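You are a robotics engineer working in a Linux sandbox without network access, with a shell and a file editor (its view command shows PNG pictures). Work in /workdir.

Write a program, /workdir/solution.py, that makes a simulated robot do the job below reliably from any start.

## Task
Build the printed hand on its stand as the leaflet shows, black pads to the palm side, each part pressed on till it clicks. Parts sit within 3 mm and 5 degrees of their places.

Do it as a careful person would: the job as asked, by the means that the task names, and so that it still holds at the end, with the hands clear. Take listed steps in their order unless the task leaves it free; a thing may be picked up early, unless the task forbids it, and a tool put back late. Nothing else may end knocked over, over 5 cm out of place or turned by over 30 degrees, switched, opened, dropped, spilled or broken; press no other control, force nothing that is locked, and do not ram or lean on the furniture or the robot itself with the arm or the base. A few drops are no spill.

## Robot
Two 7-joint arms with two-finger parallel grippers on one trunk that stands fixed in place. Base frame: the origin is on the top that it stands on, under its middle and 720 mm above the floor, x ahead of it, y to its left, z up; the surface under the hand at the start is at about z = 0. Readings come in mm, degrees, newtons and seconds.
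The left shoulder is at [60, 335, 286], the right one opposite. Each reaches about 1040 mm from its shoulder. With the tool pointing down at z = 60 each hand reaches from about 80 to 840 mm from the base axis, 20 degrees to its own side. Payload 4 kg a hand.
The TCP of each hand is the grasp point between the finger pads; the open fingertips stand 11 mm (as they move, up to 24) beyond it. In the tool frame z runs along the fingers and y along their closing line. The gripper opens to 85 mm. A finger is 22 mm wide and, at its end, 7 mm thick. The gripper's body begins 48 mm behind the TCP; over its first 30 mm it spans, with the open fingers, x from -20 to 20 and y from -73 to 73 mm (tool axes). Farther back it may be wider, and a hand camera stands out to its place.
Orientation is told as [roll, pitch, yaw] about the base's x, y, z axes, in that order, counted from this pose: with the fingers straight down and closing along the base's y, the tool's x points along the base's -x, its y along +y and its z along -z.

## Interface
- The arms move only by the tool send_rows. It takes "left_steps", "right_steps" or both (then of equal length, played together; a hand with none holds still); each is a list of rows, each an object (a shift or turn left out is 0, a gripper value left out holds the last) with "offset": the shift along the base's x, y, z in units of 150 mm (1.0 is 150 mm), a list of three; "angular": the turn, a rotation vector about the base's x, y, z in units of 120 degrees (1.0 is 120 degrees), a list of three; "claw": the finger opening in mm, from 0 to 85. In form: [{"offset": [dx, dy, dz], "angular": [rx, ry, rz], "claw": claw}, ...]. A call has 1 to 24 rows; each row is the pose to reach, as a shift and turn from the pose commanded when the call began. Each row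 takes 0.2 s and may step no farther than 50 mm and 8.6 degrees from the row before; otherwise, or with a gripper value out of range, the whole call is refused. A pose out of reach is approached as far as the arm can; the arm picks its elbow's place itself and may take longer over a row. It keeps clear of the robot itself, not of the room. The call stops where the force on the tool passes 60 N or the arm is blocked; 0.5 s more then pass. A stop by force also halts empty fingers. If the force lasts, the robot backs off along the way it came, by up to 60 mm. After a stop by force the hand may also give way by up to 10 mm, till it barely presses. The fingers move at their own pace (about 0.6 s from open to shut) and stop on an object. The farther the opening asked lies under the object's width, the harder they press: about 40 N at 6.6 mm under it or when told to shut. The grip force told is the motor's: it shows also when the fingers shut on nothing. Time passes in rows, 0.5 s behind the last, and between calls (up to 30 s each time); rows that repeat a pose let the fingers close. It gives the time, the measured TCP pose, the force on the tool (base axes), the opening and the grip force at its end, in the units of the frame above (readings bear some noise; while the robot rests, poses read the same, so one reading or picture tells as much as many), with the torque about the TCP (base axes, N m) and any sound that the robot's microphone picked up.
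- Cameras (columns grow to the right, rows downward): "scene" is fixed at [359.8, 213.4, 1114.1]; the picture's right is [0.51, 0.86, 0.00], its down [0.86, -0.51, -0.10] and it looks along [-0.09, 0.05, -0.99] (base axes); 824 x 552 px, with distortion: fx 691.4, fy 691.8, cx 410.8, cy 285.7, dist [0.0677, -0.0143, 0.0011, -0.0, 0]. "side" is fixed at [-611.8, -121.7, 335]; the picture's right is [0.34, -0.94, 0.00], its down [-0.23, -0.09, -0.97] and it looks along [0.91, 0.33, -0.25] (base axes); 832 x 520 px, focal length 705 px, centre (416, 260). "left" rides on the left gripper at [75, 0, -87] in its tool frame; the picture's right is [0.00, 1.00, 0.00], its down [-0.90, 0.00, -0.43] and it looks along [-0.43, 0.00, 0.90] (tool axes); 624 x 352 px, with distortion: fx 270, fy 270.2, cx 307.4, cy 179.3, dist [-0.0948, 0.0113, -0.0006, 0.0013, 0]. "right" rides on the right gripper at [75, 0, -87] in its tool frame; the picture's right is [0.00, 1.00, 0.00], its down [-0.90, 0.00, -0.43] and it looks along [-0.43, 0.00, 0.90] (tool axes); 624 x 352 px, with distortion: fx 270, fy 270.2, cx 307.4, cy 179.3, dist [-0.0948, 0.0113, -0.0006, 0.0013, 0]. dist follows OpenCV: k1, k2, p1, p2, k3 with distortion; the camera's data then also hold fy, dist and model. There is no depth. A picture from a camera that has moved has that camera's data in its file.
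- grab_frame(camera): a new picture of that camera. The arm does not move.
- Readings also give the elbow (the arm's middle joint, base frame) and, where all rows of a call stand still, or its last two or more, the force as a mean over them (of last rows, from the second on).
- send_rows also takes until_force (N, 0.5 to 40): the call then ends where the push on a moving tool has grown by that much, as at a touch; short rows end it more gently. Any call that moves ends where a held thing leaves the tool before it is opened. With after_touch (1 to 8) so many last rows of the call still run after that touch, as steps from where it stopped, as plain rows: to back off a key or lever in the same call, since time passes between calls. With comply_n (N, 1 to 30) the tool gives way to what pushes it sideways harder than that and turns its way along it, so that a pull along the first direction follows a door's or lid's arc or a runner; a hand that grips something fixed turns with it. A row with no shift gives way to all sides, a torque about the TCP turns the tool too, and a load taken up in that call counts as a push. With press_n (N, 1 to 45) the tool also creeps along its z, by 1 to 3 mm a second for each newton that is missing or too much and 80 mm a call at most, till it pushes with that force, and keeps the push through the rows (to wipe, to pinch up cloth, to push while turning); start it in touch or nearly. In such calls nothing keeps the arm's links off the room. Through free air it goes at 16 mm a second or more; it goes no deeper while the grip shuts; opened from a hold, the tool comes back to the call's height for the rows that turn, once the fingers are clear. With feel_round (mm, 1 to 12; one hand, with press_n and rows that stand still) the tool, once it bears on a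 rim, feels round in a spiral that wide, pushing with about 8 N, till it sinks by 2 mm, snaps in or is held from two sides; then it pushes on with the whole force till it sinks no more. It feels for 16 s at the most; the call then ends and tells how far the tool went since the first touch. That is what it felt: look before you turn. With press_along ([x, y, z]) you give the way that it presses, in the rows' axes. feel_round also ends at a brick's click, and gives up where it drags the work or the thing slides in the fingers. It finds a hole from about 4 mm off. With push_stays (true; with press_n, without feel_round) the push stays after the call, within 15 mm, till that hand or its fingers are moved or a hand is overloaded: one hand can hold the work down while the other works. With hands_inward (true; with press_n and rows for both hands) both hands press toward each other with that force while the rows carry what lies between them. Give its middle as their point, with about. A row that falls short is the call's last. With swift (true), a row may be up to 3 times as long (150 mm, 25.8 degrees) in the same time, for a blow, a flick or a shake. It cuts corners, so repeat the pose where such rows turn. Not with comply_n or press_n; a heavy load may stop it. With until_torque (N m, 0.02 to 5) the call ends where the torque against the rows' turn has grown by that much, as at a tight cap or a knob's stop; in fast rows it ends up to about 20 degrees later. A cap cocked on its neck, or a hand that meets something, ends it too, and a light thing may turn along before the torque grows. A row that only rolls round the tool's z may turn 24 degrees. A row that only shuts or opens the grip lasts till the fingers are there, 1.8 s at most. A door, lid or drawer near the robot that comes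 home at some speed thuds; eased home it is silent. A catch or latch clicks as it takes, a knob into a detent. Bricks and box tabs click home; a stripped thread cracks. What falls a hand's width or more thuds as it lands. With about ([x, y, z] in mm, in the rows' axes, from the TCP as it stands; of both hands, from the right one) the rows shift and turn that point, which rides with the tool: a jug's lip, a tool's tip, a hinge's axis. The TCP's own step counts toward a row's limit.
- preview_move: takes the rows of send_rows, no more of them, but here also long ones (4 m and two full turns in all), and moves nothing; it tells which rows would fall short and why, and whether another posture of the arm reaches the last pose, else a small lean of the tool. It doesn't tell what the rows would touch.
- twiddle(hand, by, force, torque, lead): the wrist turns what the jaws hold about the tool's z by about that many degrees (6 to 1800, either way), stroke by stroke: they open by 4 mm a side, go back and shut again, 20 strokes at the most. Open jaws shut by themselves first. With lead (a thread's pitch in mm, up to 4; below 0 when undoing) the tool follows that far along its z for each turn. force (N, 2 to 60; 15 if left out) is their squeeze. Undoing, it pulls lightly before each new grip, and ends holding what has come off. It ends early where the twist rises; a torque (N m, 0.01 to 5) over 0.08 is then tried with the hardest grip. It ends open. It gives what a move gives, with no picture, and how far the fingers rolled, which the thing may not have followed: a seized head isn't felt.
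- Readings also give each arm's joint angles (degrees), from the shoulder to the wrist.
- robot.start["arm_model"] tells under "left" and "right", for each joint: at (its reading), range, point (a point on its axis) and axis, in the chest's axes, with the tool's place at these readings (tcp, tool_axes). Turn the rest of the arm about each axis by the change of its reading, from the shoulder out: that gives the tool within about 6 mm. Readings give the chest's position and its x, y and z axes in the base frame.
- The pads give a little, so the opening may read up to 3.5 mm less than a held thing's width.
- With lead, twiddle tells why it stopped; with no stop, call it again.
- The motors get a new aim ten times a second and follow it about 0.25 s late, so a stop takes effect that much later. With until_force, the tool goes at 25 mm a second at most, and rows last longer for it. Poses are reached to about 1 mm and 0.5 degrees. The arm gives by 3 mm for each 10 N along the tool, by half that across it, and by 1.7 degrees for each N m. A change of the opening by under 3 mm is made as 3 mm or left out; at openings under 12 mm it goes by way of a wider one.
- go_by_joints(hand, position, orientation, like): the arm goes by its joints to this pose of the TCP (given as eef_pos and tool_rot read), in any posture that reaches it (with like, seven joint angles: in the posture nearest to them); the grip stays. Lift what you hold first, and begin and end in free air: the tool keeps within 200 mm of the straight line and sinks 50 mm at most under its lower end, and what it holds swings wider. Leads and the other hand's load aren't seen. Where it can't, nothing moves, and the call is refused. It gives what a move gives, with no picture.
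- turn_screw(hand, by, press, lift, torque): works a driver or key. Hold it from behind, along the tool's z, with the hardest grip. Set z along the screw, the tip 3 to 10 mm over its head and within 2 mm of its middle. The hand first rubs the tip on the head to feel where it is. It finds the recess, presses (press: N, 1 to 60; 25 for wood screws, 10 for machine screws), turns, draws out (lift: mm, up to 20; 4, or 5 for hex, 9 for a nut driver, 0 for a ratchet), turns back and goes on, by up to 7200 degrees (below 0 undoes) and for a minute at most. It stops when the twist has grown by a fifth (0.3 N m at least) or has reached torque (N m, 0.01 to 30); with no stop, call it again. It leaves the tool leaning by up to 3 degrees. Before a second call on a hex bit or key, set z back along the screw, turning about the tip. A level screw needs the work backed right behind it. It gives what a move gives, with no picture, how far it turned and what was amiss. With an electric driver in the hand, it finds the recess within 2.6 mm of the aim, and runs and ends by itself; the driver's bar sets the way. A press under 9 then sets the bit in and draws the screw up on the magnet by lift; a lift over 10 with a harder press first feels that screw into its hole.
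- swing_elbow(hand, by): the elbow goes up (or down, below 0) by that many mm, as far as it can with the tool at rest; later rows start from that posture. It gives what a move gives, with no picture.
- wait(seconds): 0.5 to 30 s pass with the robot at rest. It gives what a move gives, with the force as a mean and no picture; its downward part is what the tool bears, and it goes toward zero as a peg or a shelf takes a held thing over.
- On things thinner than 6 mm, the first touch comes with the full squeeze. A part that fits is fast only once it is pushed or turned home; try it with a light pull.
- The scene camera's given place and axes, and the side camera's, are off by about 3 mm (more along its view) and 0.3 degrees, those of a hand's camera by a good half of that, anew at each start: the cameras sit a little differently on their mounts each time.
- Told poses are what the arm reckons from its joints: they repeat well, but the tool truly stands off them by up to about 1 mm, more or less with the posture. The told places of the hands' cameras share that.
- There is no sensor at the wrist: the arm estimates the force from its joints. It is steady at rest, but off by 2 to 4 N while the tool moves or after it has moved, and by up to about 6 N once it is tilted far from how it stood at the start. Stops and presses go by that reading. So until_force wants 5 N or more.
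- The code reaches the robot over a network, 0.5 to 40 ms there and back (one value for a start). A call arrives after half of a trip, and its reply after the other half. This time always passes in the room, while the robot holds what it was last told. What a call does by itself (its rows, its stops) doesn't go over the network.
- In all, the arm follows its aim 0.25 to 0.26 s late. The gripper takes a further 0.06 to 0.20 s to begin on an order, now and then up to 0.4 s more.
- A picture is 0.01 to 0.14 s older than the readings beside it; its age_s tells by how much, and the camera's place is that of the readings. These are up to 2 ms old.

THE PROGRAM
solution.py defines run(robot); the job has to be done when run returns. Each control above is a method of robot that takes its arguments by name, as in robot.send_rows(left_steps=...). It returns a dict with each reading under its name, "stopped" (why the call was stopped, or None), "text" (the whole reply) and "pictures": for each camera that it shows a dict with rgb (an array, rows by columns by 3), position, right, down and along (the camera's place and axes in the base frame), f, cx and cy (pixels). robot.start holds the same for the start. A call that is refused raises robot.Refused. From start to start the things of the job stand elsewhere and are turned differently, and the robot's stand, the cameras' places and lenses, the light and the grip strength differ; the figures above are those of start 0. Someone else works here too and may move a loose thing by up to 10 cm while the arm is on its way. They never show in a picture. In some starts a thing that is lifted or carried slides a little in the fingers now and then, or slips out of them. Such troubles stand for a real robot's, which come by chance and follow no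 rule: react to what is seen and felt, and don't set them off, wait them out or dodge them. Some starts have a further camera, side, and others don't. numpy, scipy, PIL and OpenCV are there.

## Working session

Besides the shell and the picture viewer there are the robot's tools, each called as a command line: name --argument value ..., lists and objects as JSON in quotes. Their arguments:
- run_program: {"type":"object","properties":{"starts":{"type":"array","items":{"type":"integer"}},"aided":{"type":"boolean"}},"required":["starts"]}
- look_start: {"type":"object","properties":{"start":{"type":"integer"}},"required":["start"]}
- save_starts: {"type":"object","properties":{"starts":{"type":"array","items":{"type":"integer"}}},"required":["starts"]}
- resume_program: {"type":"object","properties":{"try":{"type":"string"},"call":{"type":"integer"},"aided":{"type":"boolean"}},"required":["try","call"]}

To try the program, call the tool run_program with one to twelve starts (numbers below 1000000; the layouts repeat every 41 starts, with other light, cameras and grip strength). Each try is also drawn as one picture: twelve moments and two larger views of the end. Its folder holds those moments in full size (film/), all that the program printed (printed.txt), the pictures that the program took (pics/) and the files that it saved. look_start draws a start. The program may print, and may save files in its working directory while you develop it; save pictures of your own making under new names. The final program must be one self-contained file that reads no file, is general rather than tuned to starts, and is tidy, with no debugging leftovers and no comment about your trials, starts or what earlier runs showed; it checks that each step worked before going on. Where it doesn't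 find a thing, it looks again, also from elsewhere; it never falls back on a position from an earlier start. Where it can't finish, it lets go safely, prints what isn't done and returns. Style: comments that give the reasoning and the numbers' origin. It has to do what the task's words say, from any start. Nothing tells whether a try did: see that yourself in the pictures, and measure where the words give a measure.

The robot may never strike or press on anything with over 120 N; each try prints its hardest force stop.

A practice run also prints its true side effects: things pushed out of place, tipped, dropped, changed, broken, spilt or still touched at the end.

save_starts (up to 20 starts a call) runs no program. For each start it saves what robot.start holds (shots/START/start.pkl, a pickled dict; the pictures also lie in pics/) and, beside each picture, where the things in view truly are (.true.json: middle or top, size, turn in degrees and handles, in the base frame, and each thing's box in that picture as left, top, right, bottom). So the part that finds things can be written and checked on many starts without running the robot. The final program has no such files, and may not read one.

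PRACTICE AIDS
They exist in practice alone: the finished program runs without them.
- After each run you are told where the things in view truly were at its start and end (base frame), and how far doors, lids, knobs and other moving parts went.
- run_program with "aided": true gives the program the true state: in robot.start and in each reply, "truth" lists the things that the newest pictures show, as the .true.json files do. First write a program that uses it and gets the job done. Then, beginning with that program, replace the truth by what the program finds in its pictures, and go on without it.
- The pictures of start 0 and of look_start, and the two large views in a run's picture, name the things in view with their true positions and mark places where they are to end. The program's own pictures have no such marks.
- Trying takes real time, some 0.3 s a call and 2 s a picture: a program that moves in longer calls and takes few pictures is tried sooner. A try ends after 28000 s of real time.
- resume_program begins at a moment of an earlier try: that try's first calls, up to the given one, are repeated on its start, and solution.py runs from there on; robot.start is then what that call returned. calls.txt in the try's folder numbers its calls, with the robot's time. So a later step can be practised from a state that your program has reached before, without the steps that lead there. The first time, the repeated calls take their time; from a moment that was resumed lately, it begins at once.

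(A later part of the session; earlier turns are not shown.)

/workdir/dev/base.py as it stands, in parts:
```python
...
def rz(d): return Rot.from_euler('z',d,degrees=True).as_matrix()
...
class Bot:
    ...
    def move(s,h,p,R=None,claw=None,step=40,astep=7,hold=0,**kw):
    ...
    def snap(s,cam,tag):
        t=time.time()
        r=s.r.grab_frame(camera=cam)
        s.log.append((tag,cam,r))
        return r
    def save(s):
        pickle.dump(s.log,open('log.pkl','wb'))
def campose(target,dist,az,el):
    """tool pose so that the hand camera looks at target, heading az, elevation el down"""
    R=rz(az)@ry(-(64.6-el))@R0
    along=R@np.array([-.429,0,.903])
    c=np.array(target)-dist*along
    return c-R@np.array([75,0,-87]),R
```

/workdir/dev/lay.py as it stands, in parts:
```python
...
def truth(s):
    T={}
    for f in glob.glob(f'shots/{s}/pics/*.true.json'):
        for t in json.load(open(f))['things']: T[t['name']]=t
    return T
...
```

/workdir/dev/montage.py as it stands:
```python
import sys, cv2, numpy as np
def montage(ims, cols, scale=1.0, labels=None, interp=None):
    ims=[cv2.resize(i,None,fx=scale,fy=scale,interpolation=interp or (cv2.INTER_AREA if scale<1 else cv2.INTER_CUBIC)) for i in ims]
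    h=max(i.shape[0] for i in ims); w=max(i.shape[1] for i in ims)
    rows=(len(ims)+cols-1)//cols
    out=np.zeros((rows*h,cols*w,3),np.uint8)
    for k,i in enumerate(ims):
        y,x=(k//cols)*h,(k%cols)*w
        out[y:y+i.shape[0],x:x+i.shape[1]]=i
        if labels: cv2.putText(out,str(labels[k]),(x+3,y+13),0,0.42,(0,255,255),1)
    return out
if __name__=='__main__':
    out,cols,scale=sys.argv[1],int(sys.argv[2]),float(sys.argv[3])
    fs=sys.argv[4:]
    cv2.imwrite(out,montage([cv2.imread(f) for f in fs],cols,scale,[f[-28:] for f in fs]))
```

run_program --starts '[2]' --aided true

```text
start 2: the program ran to its end; ended at 15 s after 18 calls; force stops 0; side effects: none; picture: runs/004_start2/film.png
truly, at the start (base frame, mm): white palm middle [270.0, 217.0, 47.0], turned -49.0 degrees; long yellow link middle [286.0, -294.0, 21.0], turned -159.0 degrees; long green link middle [362.0, -278.0, 25.0], turned -5.0 degrees; long blue link middle [383.0, -382.0, 26.0], turned 121.0 degrees; long orange link middle [113.0, -246.0, 24.0], turned -27.0 degrees; red thumb link middle [181.0, 77.0, 22.0], turned 83.0 degrees; short yellow link middle [383.0, -147.0, 16.0], turned 97.0 degrees; short green link middle [505.0, -485.0, 18.0], turned -143.0 degrees; short blue link middle [346.0, -321.0, 19.0], turned -158.0 degrees; short orange link middle [183.0, -154.0, 18.0], turned -96.0 degrees; red thumb tip middle [395.0, -232.0, 15.0], turned 44.0 degrees; yellow fingertip middle [141.0, -289.0, 12.0], turned -51.0 degrees; green fingertip middle [359.0, 129.0, 13.0], turned 39.0 degrees; blue fingertip middle [397.0, -13.0, 13.0], turned 144.0 degrees; orange fingertip middle [264.0, 318.0, 13.0], turned -6.0 degrees; leaflet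 middle [568.0, -155.0, 133.0], turned -83.0 degrees
truly, at the end (base frame, mm): white palm middle [270.0, 217.0, 47.0], turned -49.0 degrees; long yellow link middle [286.0, -294.0, 21.0], turned -159.0 degrees; long green link middle [362.0, -278.0, 25.0], turned -5.0 degrees; long blue link middle [383.0, -382.0, 26.0], turned 121.0 degrees; long orange link middle [113.0, -246.0, 24.0], turned -27.0 degrees; red thumb link middle [181.0, 77.0, 22.0], turned 83.0 degrees; short yellow link middle [383.0, -147.0, 16.0], turned 97.0 degrees; short green link middle [505.0, -485.0, 18.0], turned -143.0 degrees; short blue link middle [346.0, -321.0, 19.0], turned -158.0 degrees; short orange link middle [183.0, -154.0, 18.0], turned -96.0 degrees; red thumb tip middle [395.0, -232.0, 15.0], turned 44.0 degrees; yellow fingertip middle [141.0, -289.0, 12.0], turned -51.0 degrees; green fingertip middle [359.0, 129.0, 13.0], turned 39.0 degrees; blue fingertip middle [397.0, -13.0, 13.0], turned 144.0 degrees; orange fingertip middle [264.0, 318.0, 13.0], turned -6.0 degrees; leaflet middle [568.0, -155.0, 133.0], turned -83.0 degrees
95.3, -46.7, 61.8, 103.0, 40.6, 99.9, 145.6] []
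clock: 1.4
left_eef_pos: [451.4, 88.3, 252.9]
left_tool_rot: [0.1, 0.0, 0.0]
left_wrist_force: [0.0, -0.1, -0.3]
left_ft_torque: [-0.04, -0.01, -0.03]
left_grip_width: 85.2
left_grip_force: 0.1
left_joint angles: [15.2, 25.4, -24.7, 86.6, 11.1, 70.4, 138.5]
left_elbow: [234.2, 288.9, 667.0]
right_eef_pos: [349.7, -449.9, 329.9]
right_tool_rot: [0.3, -0.3, 0.0]
right_wrist_force: [0.3, -0.6, -0.7]
right_ft_torque: [0.06, 0.04, -0.14]
right_grip_width: 85.2
right_grip_force: 0.1
right_joint angles: [95.3, -46.7, 61.8, 103.0, 40.6, 99.9, 145.6]
right_elbow: [96.0, -630.2, 578.9]
right joints allow a turn about the tool's z of: [360.0, -40.0]
chest position: [0.1, -0.1, 285.8]
chest axes: [[1.0, -0.0001, 0.0], [0.0001, 1.0, 0.0], [0.0, 0.0, 1.0]] ['stopped', 'text', 'clock', 'left_eef_pos', 'left_tool_rot', 'left_wrist_force', 'left_ft_torque', 'left_grip_width', 'left_grip_force', 'left_joint angles', 'left_elbow', 'right_eef_pos', 'right_tool_rot', 'right_wrist_force', 'right_ft_torque', 'right_grip_width', 'right_grip_force', 'right_joint angles', 'right_elbow', "right joints allow a turn about the tool's z of", 'chest position', 'chest axes', 'truth', 'pictures']
left t 2.5 real 0.9 err [-0.2  0.   0. ] [-0.  -0.3 -0.1] F [1.0, -0.1, -1.1] w 85.2 q [16.0, 13.5, -28.0, 88.0, 6.6, 80.0, 135.6] []
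left t 4.5 real 1.5 err [-0.7  0.2 -0.9] [-0.   0.1  0.1] F [-0.5, 0.0, -0.6] w 85.2 q [38.0, 35.3, -16.7, 75.1, 39.2, 60.2, 105.5] []
left t 5.7 real 1.0 err [-0.2  0.1 -0.9] [-0.   0.1  0.2] F [-0.8, -1.2, 0.1] w 85.2 q [47.3, 49.2, -16.1, 48.4, 39.4, 73.4, 107.9] []
left t 7.4 real 1.5 err [-4.  29.7 -0.9] [-0.1 -0.2  0. ] F [-1.9, 0.3, 0.2] w 85.2 q [56.5, 70.4, -14.0, 1.4, 39.5, 94.0, 121.1] []
left t 8.9 real 1.3 err [-3.9 29.7 -0.1] [-0.2 -0.5  0.1] F [-1.4, -0.6, -0.4] w 85.2 q [57.0, 59.7, -13.1, 39.9, 40.3, 73.6, 101.0] []
left t 10.8 real 1.7 err [-3.8 29.1 -1.2] [-0.2 -0.2 -0. ] F [-1.8, -0.7, 0.7] w 85.2 q [50.0, 44.4, -12.9, 72.4, 42.3, 58.2, 93.4] []
left t 12.0 real 1.3 err [-4.2 29.7 -0.5] [-0.3 -0.3 -0.1] F [-1.3, -0.7, 1.7] w 85.2 q [42.8, 32.8, -12.1, 94.8, 45.3, 46.2, 90.5] []
left t 13.7 real 1.4 err [-3.8 29.3 -0.9] [-0.3 -0.  -0.1] F [-0.7, -0.7, -0.7] w 85.2 q [40.7, 38.6, -16.0, 95.1, 40.0, 44.0, 92.0] []
left t 15.4 real 1.5 err [-4.8 30.1 -0.8] [-0.2 -0.   0. ] F [-1.3, 0.1, -0.1] w 85.2 q [54.1, 60.8, -17.8, 47.0, 36.3, 69.6, 99.0] []
taken ['stopped', 'text', 'taken', 'truth', 'pictures']
```

```bash
cd /workdir && ls -R runs/004_start2 | head -50; cat runs/004_start2/calls.txt | cut -c1-200 | head -5; python3 dev/montage.py v/m.png 2 1.4 $(ls runs/004_start2/pics/*left.png | tail -8)
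```

```text
runs/004_start2:
calls.txt
film
film.png
log.pkl
pics
printed.txt
solution.py

runs/004_start2/film:
00_0s.png
01_0s.png
02_6s.png
03_6s.png
04_6s.png
05_6s.png
06_11s.png
07_11s.png
08_11s.png
09_11s.png
10_15s.png
11_15s.png

runs/004_start2/pics:
000_left.json
000_left.png
000_right.json
000_right.png
000_scene.json
000_scene.png
000_side.json
000_side.png
004_left.json
004_left.png
007_left.json
007_left.png
009_left.json
009_left.png
011_left.json
011_left.png
014_left.json
014_left.png
016_left.json
016_left.png
018_left.json
018_left.png
020_left.json
020_left.png
1 1.4 s send_rows
2 2.5 s send_rows
3 4.5 s send_rows
4 4.5 s grab_frame
5 5.7 s send_rows
```

View /workdir/v/m.png

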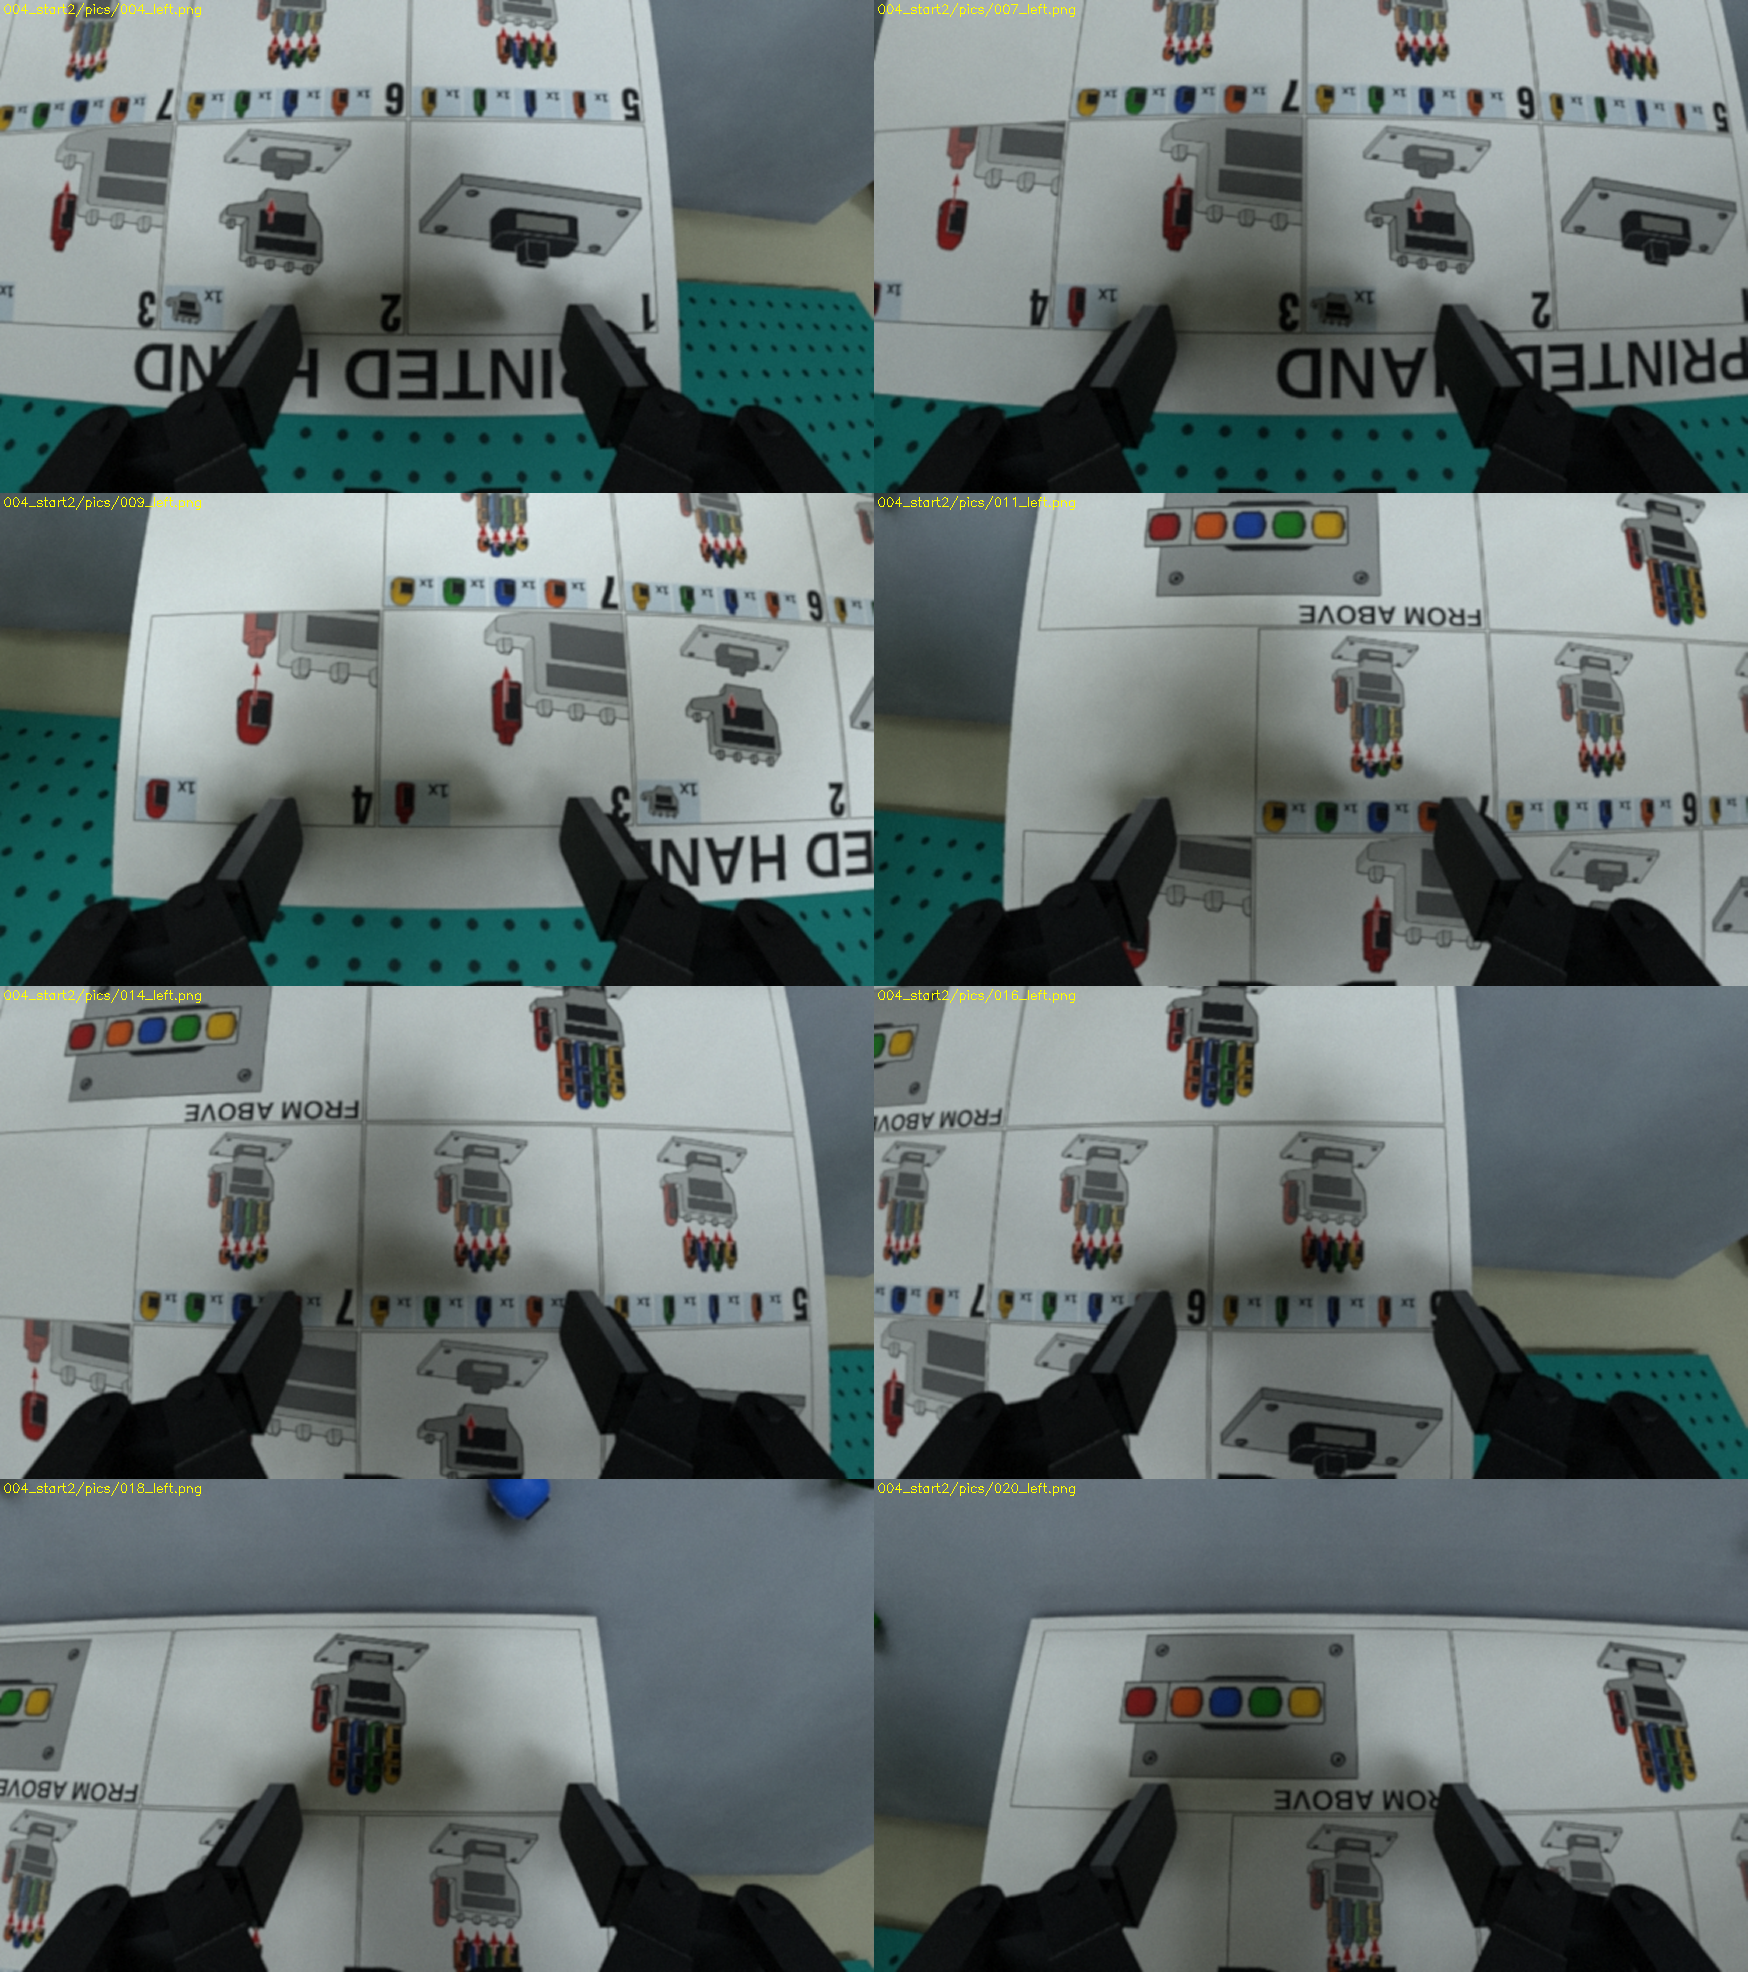

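```bash
cd /workdir && head -c 900 runs/004_start2/printed.txt; cat > dev/cam.py <<'E'
import numpy as np, cv2
def project(c,P):
    P=np.asarray(P,float)-np.array(c['position'])
    z=P@np.array(c['along']); x=P@np.array(c['right'])/z; y=P@np.array(c['down'])/z
    k1,k2,p1,p2,k3=c.get('dist',np.zeros(5))
    r=x*x+y*y; g=1+r*(k1+r*(k2+r*k3))
    return np.stack([c['f']*(x*g+2*p1*x*y+p2*(r+2*x*x))+c['cx'], c.get('fy',c['f'])*(y*g+p1*(r+2*y*y)+2*p2*x*y)+c['cy']],-1)
def rect(c,o,u,v,w,h,res):
    a,b=np.meshgrid((np.arange(int(w/res))+.5)*res-w/2,(np.arange(int(h/res))+.5)*res-h/2)
    P=np.array(o)+a[...,None]*np.array(u)+b[...,None]*np.array(v)
    m=project(c,P).astype(np.float32)
    return cv2.remap(np.ascontiguousarray(c['rgb'][...,::-1]),m[...,0],m[...,1],cv2.INTER_CUBIC)
E
cat > dev/t1.py <<'E'
import sys; sys.path.insert(0,'dev')
from lay import *; from cam import *; from base import *
ims=[]
for s in range(42):
    L=truth(s)['leaflet']; st=pickle.load(open(f'shots/{s}/start.pkl','rb'))
    a=L['yaw']+90; f=rz(a)@[1,0,0]; l=rz(a)@[0,1,0]
    up=f*193+np.array([0,0,265]); up/=np.linalg.norm(up)
    ims.append(rect(st['pictures']['scene'],L['centre'],-l,-up,440,340,2))
cv2.imwrite('v/m.png',montage(ims,7,1,list(range(42))))
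E
python3 dev/t1.py
cat dev/base.py - > solution.py <<'E'
def run(robot):
    b=Bot(robot)
    T={t['name']:t for t in robot.start['truth']}
    h='left'
    r=b.move('right',[350,-450,330])
    def look(t,d,az,el,tag):
        p,R=campose(t,d,az,el)
        b.move(h,p,R); b.snap(h,tag)
    b.move(h,[330,60,260])
    for n,d in [('white palm',210),('red thumb link',170),('green fingertip',150)]:
        t=np.array(T[n]['centre'])
        for az,el in [(0,64.6),(-50,64.6),(-100,64.6),(-130,50),(-50,89)]:
            b.move(h,np.r_[b.cmd[h][0][:2],170])
            p,R=campose(t,d,az,el); b.move(h,np.r_[p[:2],170],R)
            look(t,d,az,el,n)
    t=[272,-140,20]
    for az,el in [(0,64.6),(0,50),(-50,64.6),(-100,64.6),(-50,89)]:
        b.move(h,np.r_[b.cmd[h][0][:2],170])
        p,R=campose(t,175,az,el); b.move(h,np.r_[p[:2],170],R)
        look(t,175,az,el,'stand')
    b.save()
E
```

```text
{'name': 'white palm', 'centre': [270.0, 217.0, 47.0], 'size': [122.0, 26.0, 94.0], 'yaw': -49.0, 'tilt': 0, 'foot_top_z': [0.0, 94.0]} ['white palm', 'long yellow link', 'long green link', 'long blue link', 'long orange link', 'red thumb link', 'short yellow link', 'short green link', 'short blue link', 'short orange link', 'red thumb tip', 'yellow fingertip', 'green fingertip', 'blue fingertip', 'orange fingertip', 'leaflet']
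right t 1.4 real 1.4 err [-0.3  0.1 -0.1] [ 0.2 -0.2  0. ] F [0.3, -0.6, -0.7] w 85.2 q [95.3, -46.7, 61.8, 103.0, 40.6, 99.9, 145.6] []
clock: 1.4
left_eef_pos: [451.4, 88.3, 252.9]
left_tool_rot: [0.1, 0.0, 0.0]
left_wrist_force: [0.0, -0.1, -0.3]
left_ft_torque: [-0.04, -0.01, -0.03]
left_grip_width: 85.2
left_grip_force: 0.1
left_joint angles: [15.2, 25.4, -24.7, 86.6, 11.1, 70.4, 138.5]
left_elbow: [234.2, 288.9, 667.0]
right_eef_pos: [349.7, -449.9, 329.9]
r
```

View /workdir/v/m.png

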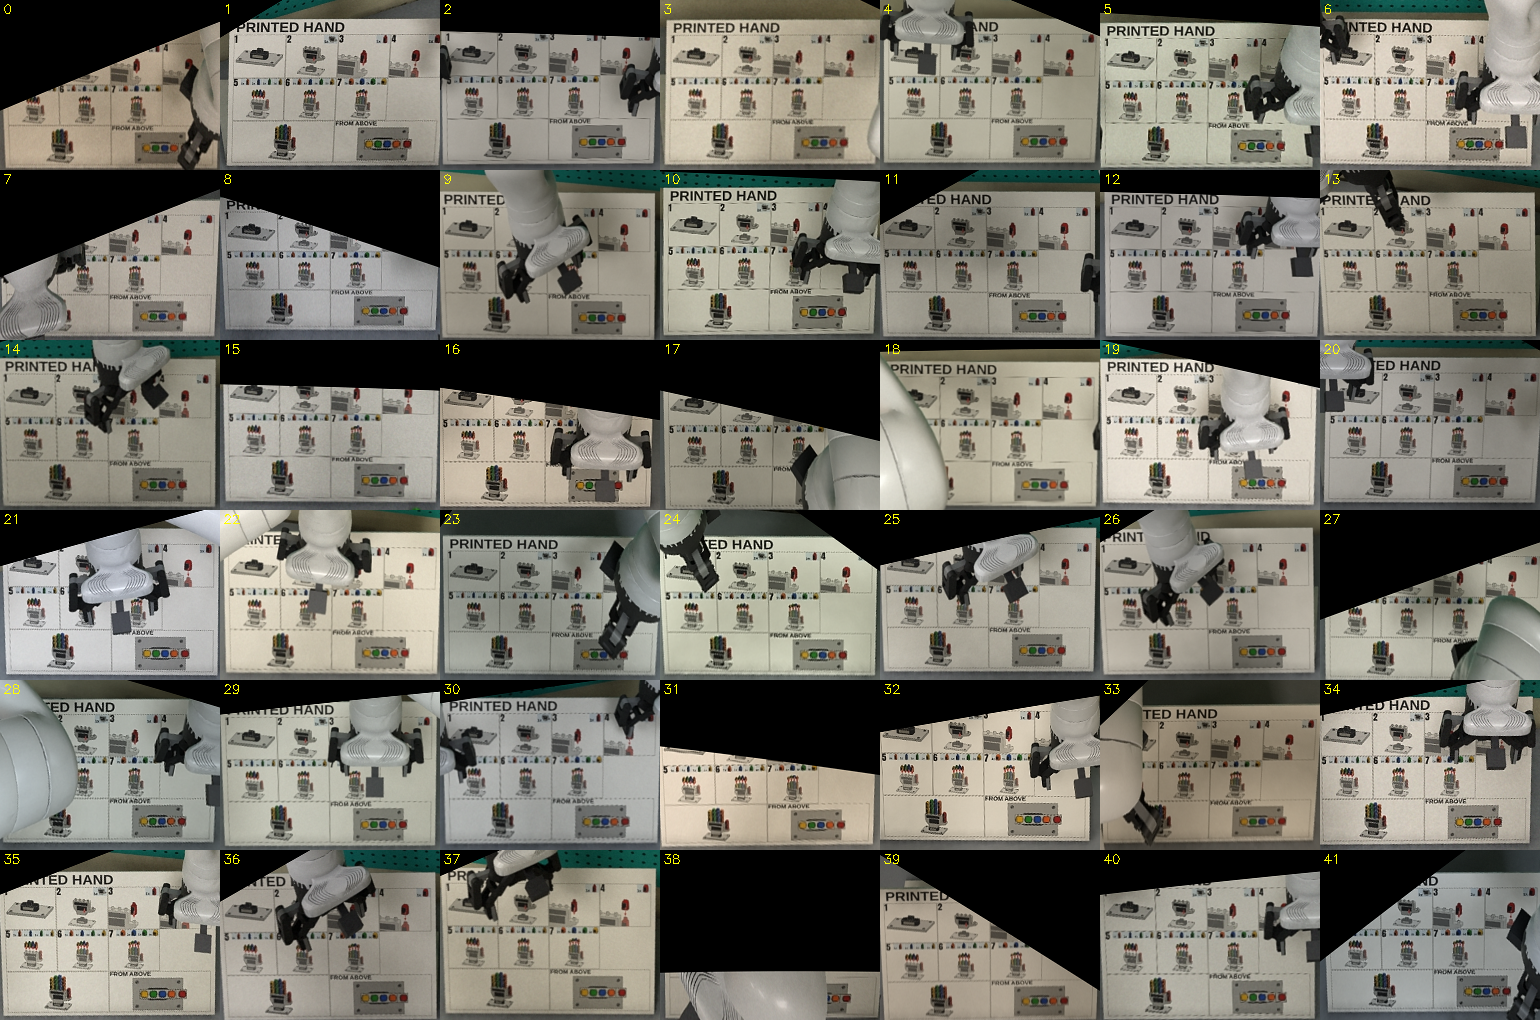

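run_program --starts '[2]' --aided true

```text
start 2: the program ran to its end; ended at 92 s after 82 calls; force stops 0; side effects: none; picture: runs/005_start2/film.png
truly, at the start (base frame, mm): white palm middle [270.0, 217.0, 47.0], turned -49.0 degrees; long yellow link middle [286.0, -294.0, 21.0], turned -159.0 degrees; long green link middle [362.0, -278.0, 25.0], turned -5.0 degrees; long blue link middle [383.0, -382.0, 26.0], turned 121.0 degrees; long orange link middle [113.0, -246.0, 24.0], turned -27.0 degrees; red thumb link middle [181.0, 77.0, 22.0], turned 83.0 degrees; short yellow link middle [383.0, -147.0, 16.0], turned 97.0 degrees; short green link middle [505.0, -485.0, 18.0], turned -143.0 degrees; short blue link middle [346.0, -321.0, 19.0], turned -158.0 degrees; short orange link middle [183.0, -154.0, 18.0], turned -96.0 degrees; red thumb tip middle [395.0, -232.0, 15.0], turned 44.0 degrees; yellow fingertip middle [141.0, -289.0, 12.0], turned -51.0 degrees; green fingertip middle [359.0, 129.0, 13.0], turned 39.0 degrees; blue fingertip middle [397.0, -13.0, 13.0], turned 144.0 degrees; orange fingertip middle [264.0, 318.0, 13.0], turned -6.0 degrees; leaflet middle [568.0, -155.0, 133.0], turned -83.0 degrees
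truly, at the end (base frame, mm): white palm middle [270.0, 217.0, 47.0], turned -49.0 degrees; long yellow link middle [286.0, -294.0, 21.0], turned -159.0 degrees; long green link middle [362.0, -278.0, 25.0], turned -5.0 degrees; long blue link middle [383.0, -382.0, 26.0], turned 121.0 degrees; long orange link middle [113.0, -246.0, 24.0], turned -27.0 degrees; red thumb link middle [181.0, 77.0, 22.0], turned 83.0 degrees; short yellow link middle [383.0, -147.0, 16.0], turned 97.0 degrees; short green link middle [505.0, -485.0, 18.0], turned -143.0 degrees; short blue link middle [346.0, -321.0, 19.0], turned -158.0 degrees; short orange link middle [183.0, -154.0, 18.0], turned -96.0 degrees; red thumb tip middle [395.0, -232.0, 15.0], turned 44.0 degrees; yellow fingertip middle [141.0, -289.0, 12.0], turned -51.0 degrees; green fingertip middle [419.0, 136.0, 13.0], turned 55.0 degrees; blue fingertip middle [397.0, -13.0, 13.0], turned 144.0 degrees; orange fingertip middle [264.0, 318.0, 13.0], turned -6.0 degrees; leaflet middle [568.0, -155.0, 133.0], turned -83.0 degrees
2] []
left t 62.8 real 1.0 err [-14.5  -9.   24.6] [ 8.2 -4.5 19.1] F [-0.1, 0.5, -0.8] w 85.2 q [-5.7, 83.9, -127.4, 112.7, 67.5, 115.8, 175.5] []
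left t 65.9 real 3.3 err [-14.4  -9.4  23.3] [13.9 -2.1 16.2] F [0.0, -0.4, 0.5] w 85.2 q [12.8, 57.8, -64.9, 76.4, 37.4, 108.0, 133.2] []
left t 67.8 real 1.5 err [-14.4  -9.3  24.5] [13.8 -2.1 15.9] F [-0.1, 0.7, 1.1] w 85.2 q [13.6, 66.9, -59.8, 82.0, 43.8, 96.0, 131.2] []
left t 68.9 real 0.9 err [-14.6  -9.8  24.8] [13.5 -2.3 16. ] F [0.7, 0.0, 0.7] w 85.2 q [12.7, 57.4, -65.0, 76.6, 37.4, 107.8, 133.4] []
left t 71.0 real 2.5 err [-15.2  -9.8  24.3] [ 3.   9.1 19.2] F [0.0, 1.0, -0.8] w 85.2 q [36.9, 48.5, -54.5, 73.6, 29.2, 78.2, 72.6] []
left t 71.9 real 0.8 err [-15.8 -10.1  24. ] [ 2.8  9.2 18.9] F [-0.5, -1.2, -0.8] w 85.2 q [37.2, 53.6, -51.3, 80.0, 32.7, 67.9, 71.1] []
left t 73.6 real 1.2 err [-15.   -9.5  23.7] [ 2.7  9.2 19. ] F [0.3, 0.5, -0.5] w 85.2 q [36.9, 48.2, -53.9, 74.0, 28.6, 77.5, 73.2] []
left t 74.7 real 0.9 err [-15.   -9.7  23.3] [-2.2  9.  19. ] F [-1.0, -1.4, 0.8] w 85.2 q [45.4, 41.9, -49.6, 82.4, 38.0, 72.7, 60.6] []
left t 76.5 real 2.1 err [-14.9  -9.5  24.6] [-2.2  9.  19. ] F [-1.0, -0.1, -0.3] w 85.2 q [46.9, 47.3, -45.5, 88.6, 42.8, 62.5, 55.9] []
left t 77.7 real 0.9 err [-14.9  -9.7  24.3] [-2.2  9.1 19. ] F [0.1, -0.8, 0.0] w 85.2 q [45.6, 41.5, -48.9, 82.4, 37.3, 72.4, 61.1] []
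left t 79.8 real 1.7 err [-14.2 -10.4  24. ] [ 8.7  3.8 18.8] F [-0.9, -1.1, -0.6] w 85.2 q [40.4, 54.2, -62.0, 67.8, 40.4, 89.8, 115.4] []
left t 80.7 real 1.7 err [-14.7  -9.9  25. ] [ 8.8  3.7 19. ] F [0.5, -0.2, 0.9] w 85.2 q [40.3, 59.1, -58.8, 74.1, 43.6, 80.5, 112.9] []
left t 82.3 real 1.3 err [-15.2  -9.4  23.5] [ 8.8  3.7 19. ] F [-0.2, 0.3, -0.3] w 85.2 q [40.7, 53.7, -60.9, 68.2, 39.5, 89.2, 115.6] []
left t 84.6 real 1.9 err [-14.9 -10.1  23. ] [ 8.4 -4.6 18.8] F [-0.7, -0.4, -0.1] w 85.2 q [42.4, 56.0, -68.3, 70.7, 51.5, 93.5, 156.9] []
left t 86.3 real 1.0 err [-14.5 -10.2  24.6] [ 8.4 -4.5 18.9] F [0.0, -0.6, -1.1] w 85.2 q [41.8, 61.7, -66.2, 76.7, 56.1, 85.8, 152.9] []
left t 87.9 real 1.2 err [-14.9 -10.1  23.4] [ 8.4 -4.6 18.9] F [0.2, -0.6, -0.2] w 85.2 q [42.4, 56.0, -68.3, 70.6, 51.5, 93.6, 156.9] []
left t 91.1 real 2.4 err [-17.   -7.1  25.7] [ 8.3 -3.8  9.8] F [0.5, -1.2, 1.1] w 85.2 q [61.5, 64.2, -14.2, 27.4, 6.4, 117.3, 148.8] []
left t 92.3 real 0.9 err [-17.5  -7.2  25.5] [ 8.4 -3.8  9.7] F [0.0, 0.1, 0.5] w 85.2 q [60.6, 67.2, -14.6, 36.8, 7.2, 105.2, 148.7] []
```

```bash
cd /workdir && cat > dev/t2.py <<'E'
import sys; sys.path.insert(0,'dev')
from lay import *; from cam import *; from base import *
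log=pickle.load(open('runs/005_start2/log.pkl','rb'))
ims=[]
for tag,cam,r in log:
    c=r['pictures'][cam]; T={t['name']:t for t in r['truth']}
    t=np.array(T[tag]['centre'] if tag in T else [272,-140,20])
    d=t-c['position']; d/=np.linalg.norm(d)
    u=np.cross(d,[0,0,1]); u/=np.linalg.norm(u); v=np.cross(d,u)
    w=170 if tag in('white palm','stand') else 60
    ims.append(rect(c,t,u,v,w,w,w/320))
cv2.imwrite('v/m.png',montage(ims,5,1))
E
python3 dev/t2.py; sed -n 1,40p runs/005_start2/printed.txt | cut -c1-170 | awk 'NR%3==0'
```

```text
left t 3.9 real 0.9 err [ 0.   0.2 -0.6] [ 0.1  0.1 -0.1] F [-0.2, 0.2, -0.8] w 85.2 q [24.0, 22.5, -27.7, 109.6, 13.3, 51.2, 121.8] []
left t 6.9 real 0.7 err [-0.5 -0.4  0.4] [ 0.1 -0.1 -0.1] F [0.1, 0.2, 0.1] w 85.2 q [2.4, 1.9, -28.1, 134.4, 1.5, 43.8, 148.6] []
left t 11.3 real 0.6 err [ 0.1  0.  -0.3] [-0.1 -0.2 -0.2] F [1.2, 1.3, -0.8] w 85.2 q [-47.2, 21.1, -89.9, 133.9, 28.4, 49.5, 168.2] []
left t 14.8 real 0.5 err [ 0.3  0.4 -0.3] [ 0.   0.  -0.1] F [0.7, 0.5, -0.8] w 85.2 q [-29.1, 64.9, -116.9, 132.6, 53.8, 90.8, 170.2] []
left t 17.6 real 0.6 err [-10.6  -6.9   0.4] [ 5.4 -2.4 12. ] F [1.2, 0.6, -1.9] w 85.2 q [-20.2, 90.4, -139.8, 130.1, 52.6, 117.2, 175.5] []
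left t 22.1 real 0.5 err [-10.8  -6.5   0.2] [ 8.6 -1.2 10.2] F [1.6, 0.3, 0.1] w 85.2 q [-4.6, 61.5, -86.4, 107.0, 41.4, 100.0, 119.7] []
left t 26.9 real 1.0 err [-10.4  -6.7  -0.2] [ 1.4  5.7 11.9] F [0.6, -0.4, 0.2] w 85.2 q [4.3, 35.9, -82.8, 122.6, 35.4, 59.1, 61.8] []
left t 31.2 real 0.9 err [-10.   -5.6   0.2] [ 5.3  2.6 12.1] F [0.5, -0.4, -1.4] w 85.2 q [10.5, 46.9, -91.1, 120.3, 45.1, 73.1, 95.4] []
left t 35.5 real 0.9 err [-10.4  -6.2   0. ] [ 5.4 -2.5 12. ] F [-0.2, 0.4, -0.7] w 85.2 q [16.6, 55.6, -99.5, 121.5, 52.9, 84.9, 130.5] []
left t 39.3 real 0.9 err [-10.6  -6.6  -0.4] [ 5.3 -2.6 11.8] F [-0.3, -0.4, -2.6] w 85.2 q [3.6, 68.0, -115.9, 130.1, 59.3, 85.5, 158.0] []
left t 44.6 real 0.9 err [-10.2  -6.9   0.4] [ 8.4 -1.1 10.2] F [0.8, 1.0, -0.3] w 85.2 q [20.9, 59.6, -78.6, 96.8, 34.6, 93.0, 109.6] []
left t 49.0 real 1.0 err [-10.6  -6.3   0.4] [ 1.5  5.6 11.9] F [1.5, 0.3, -0.5] w 85.2 q [-13.5, 45.0, -76.8, 107.2, 41.8, 70.7, 90.2] []
left t 53.3 real 0.9 err [-10.2  -6.7   0.1] [ 5.1  2.4 11.9] F [-0.1, -0.5, -0.6] w 85.2 q [-9.3, 52.5, -85.5, 106.7, 51.4, 81.2, 127.2] []
```

View /workdir/v/m.png

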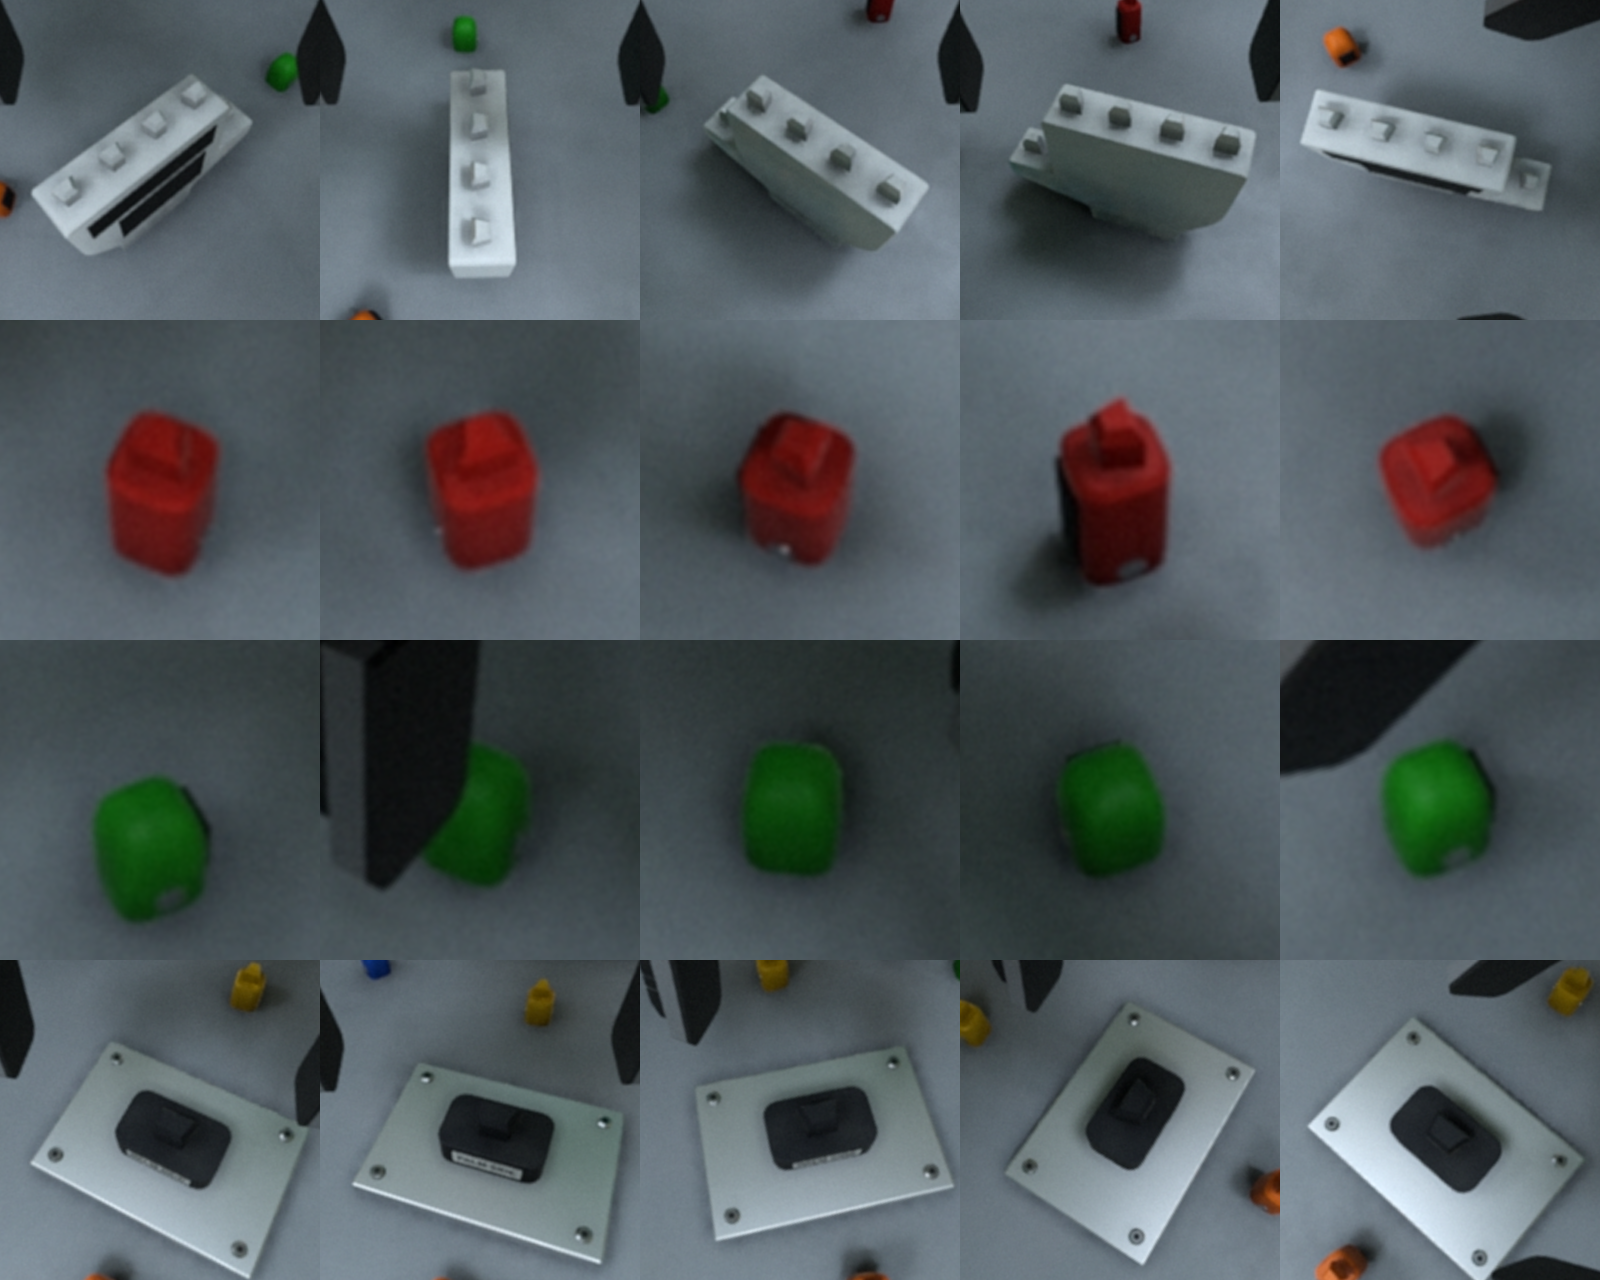

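```bash
cd /workdir && cat > dev/base.py <<'E'
import pickle, time
import numpy as np, cv2
from scipy.spatial.transform import Rotation as Rot
np.set_printoptions(suppress=True,precision=2,linewidth=170)
R0=np.diag([-1.,1,-1])
def rz(d): return Rot.from_euler('z',d,degrees=True).as_matrix()
def ry(d): return Rot.from_euler('y',d,degrees=True).as_matrix()
def rx(d): return Rot.from_euler('x',d,degrees=True).as_matrix()
def wrap(a): return (a+180)%360-180
class Kin:
    def __init__(s,start,h):
        m=start['arm_model'][h]; c=np.array(start['chest position'])
        s.at=np.array(m['at']); s.lim=np.array(m['range']); s.pt=np.array(m['point'])+c; s.ax=np.array(m['axis']); s.ax/=np.linalg.norm(s.ax,axis=1)[:,None]
        s.tcp=np.array(m['tcp'])+c; s.R=Rot.from_matrix(np.array(m['tool_axes']).T).as_matrix()
        s.sg=s.ax[0][2]
    def fk(s,q):
        R=np.eye(3); t=np.zeros(3); P=[];A=[]
        for i in range(7):
            P.append(R@s.pt[i]+t); A.append(R@s.ax[i])
            Q=cv2.Rodrigues(s.ax[i]*np.radians(q[i]-s.at[i]))[0]
            t=t+R@(s.pt[i]-Q@s.pt[i]); R=R@Q
        return R@s.tcp+t,R@s.R,np.array(P),np.array(A)
    def ik(s,p,R,q3=0):
        w=p-R[:,2]*310-s.pt[0]
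        q=np.array([s.sg*np.degrees(np.arctan2(w[1],w[0])),20,q3,90,0,70,0.])
        _,Q,_,_=s.fk(q)
        best=min(range(-180,180,30),key=lambda a:np.linalg.norm(s.fk(np.r_[q[:6],a])[1]-R)); q[6]=best
        for it in range(60):
            t,Q,P,A=s.fk(q)
            e=np.r_[(p-t)/300,cv2.Rodrigues(R@Q.T)[0].ravel()]
            if np.linalg.norm(e)<1e-4: break
            J=np.r_[np.cross(A,t-P).T/300,A.T]; J[:,2]=0
            d=J.T@np.linalg.solve(J@J.T+1e-3*np.eye(6),e)
            q+=np.degrees(d)*min(1,.4/np.abs(d).max())
        q=wrap(q)
        return q,bool(np.linalg.norm(e)<1e-3 and np.all(q>s.lim[:,0]) and np.all(q<s.lim[:,1]))
class Bot:
    def __init__(s,robot):
        s.r=robot; s.last=robot.start; s.log=[]
        s.kin={h:Kin(robot.start,h) for h in('left','right')} if 'arm_model' in robot.start else None
    def pose(s,h):
        return np.array(s.last[h+'_eef_pos'],float), Rot.from_euler('xyz',s.last[h+'_tool_rot'],degrees=True).as_matrix()@R0
    def tell(s,h,p,R,tag=''):
        q,Q=s.pose(h)
        extra={k:v for k,v in s.last.items() if not k.startswith(('left','right','chest','text','clock','truth','pictures')) and v is not None}
        print(tag,h[0],s.last['clock'],'err',np.round(q-p,1),np.round(Rot.from_matrix(Q@R.T).as_rotvec(degrees=True),1),'F',s.last[h+'_wrist_force'],'w',s.last[h+'_grip_width'],s.last[h+'_grip_force'],'q',np.round(s.last[h+'_joint angles']),extra or '')
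    def joints(s,h,p,R,q3=0):
        q,ok=s.kin[h].ik(np.array(p,float),R,q3)
        try:
            s.last=s.r.go_by_joints(hand=h,position=[float(x) for x in p],orientation=[float(x) for x in Rot.from_matrix(R@R0).as_euler('xyz',degrees=True)],like=[float(x) for x in q])
        except s.r.Refused as e:
            print('REFUSED',e,q,ok); return False
        s.tell(h,p,R,f'J {np.round(q)} {ok}'); return True
    def move(s,h,p=None,R=None,claw=None,step=40,astep=7,hold=0,**kw):
        p0,Rs=s.pose(h)
        p=p0 if p is None else np.array(p,float)
        if R is None: R=Rs
        rv=Rot.from_matrix(R@Rs.T).as_rotvec(degrees=True)
        n=int(max(1,np.ceil(np.linalg.norm(p-p0)/step),np.ceil(np.linalg.norm(rv)/astep)))
        k=0
        while k<n:
            m=min(24-hold,n-k)
            rows=[dict(offset=list((p-p0)*(i+1)/n/150),angular=list(rv*(i+1)/n/120)) for i in range(m)]
            rows+= [dict(rows[-1]) for _ in range(hold)]
            if claw is not None:
                for r in rows: r['claw']=claw
            s.last=s.r.send_rows(**{h+'_steps':rows},**kw); k+=m
            if s.last['stopped']: break
        s.tell(h,p,R,'M')
        return s.last
    def snap(s,cam,tag):
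        r=s.r.grab_frame(camera=cam)
        s.log.append((tag,cam,r,{k:v for k,v in s.last.items() if k not in('pictures','text')}))
        return r
    def save(s):
        pickle.dump(s.log,open('log.pkl','wb'))
def campose(target,dist,az,el):
    """tool pose so that the hand camera looks at target, heading az, elevation el down"""
    R=rz(az)@ry(-(64.6-el))@R0
    along=R@np.array([-.429,0,.903])
    c=np.array(target)-dist*along
    return c-R@np.array([75,0,-87]),R
E
cat dev/base.py - > solution.py <<'E'
def run(robot):
    b=Bot(robot)
    T={t['name']:t for t in robot.start['truth']}
    h='left'
    b.move('right',[300,-150,330])
    b.joints('right',[300,-350,300],rz(170)@R0)
    b.snap('scene','s')
    b.joints(h,[400,480,250],rz(180)@R0)
    b.snap('scene','s'); b.snap('side','s')
    b.move(h,[400,480,200],rz(180)@R0)
    for k in range(3): b.move(h,[400,480,200],rz(180)@R0)
    for k in range(3): b.move(h,[401,481,200],rz(180)@R0)
    b.move(h,hold=8)
    b.move(h,[300,150,200],rz(180)@R0)
    b.move(h,[300,150,200],rz(90)@R0)
    b.move(h,[300,150,200],rz(20)@R0)
    b.move(h,[300,150,200],rz(-20)@R0)
    b.move(h,[300,150,200],rz(90)@R0)
    b.move(h,[300,150,200],rz(180)@R0)
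    b.joints(h,[300,150,200],rz(-20)@R0)
    b.move(h,[300,150,120],rz(-20)@R0)
    b.move(h,[300,150,200],rz(-20)@R0)
    b.joints(h,[300,150,200],rz(140)@R0)
    for off in ([-300,-150,0],[700,0,0],[-240,180,0],[10,0,0]):
        r=robot.preview_move(left_steps=[dict(offset=list(np.array(off)*(i+1)/20/150)) for i in range(20)])
        print({k:v for k,v in r.items() if k not in('truth','text')})
    for w in (85,60,40,30,19,0):
        b.move(h,claw=w,hold=2); b.snap(h,f'claw{w}')
    b.snap('side','s')
    b.save()
E
```

```text
(no output)
```

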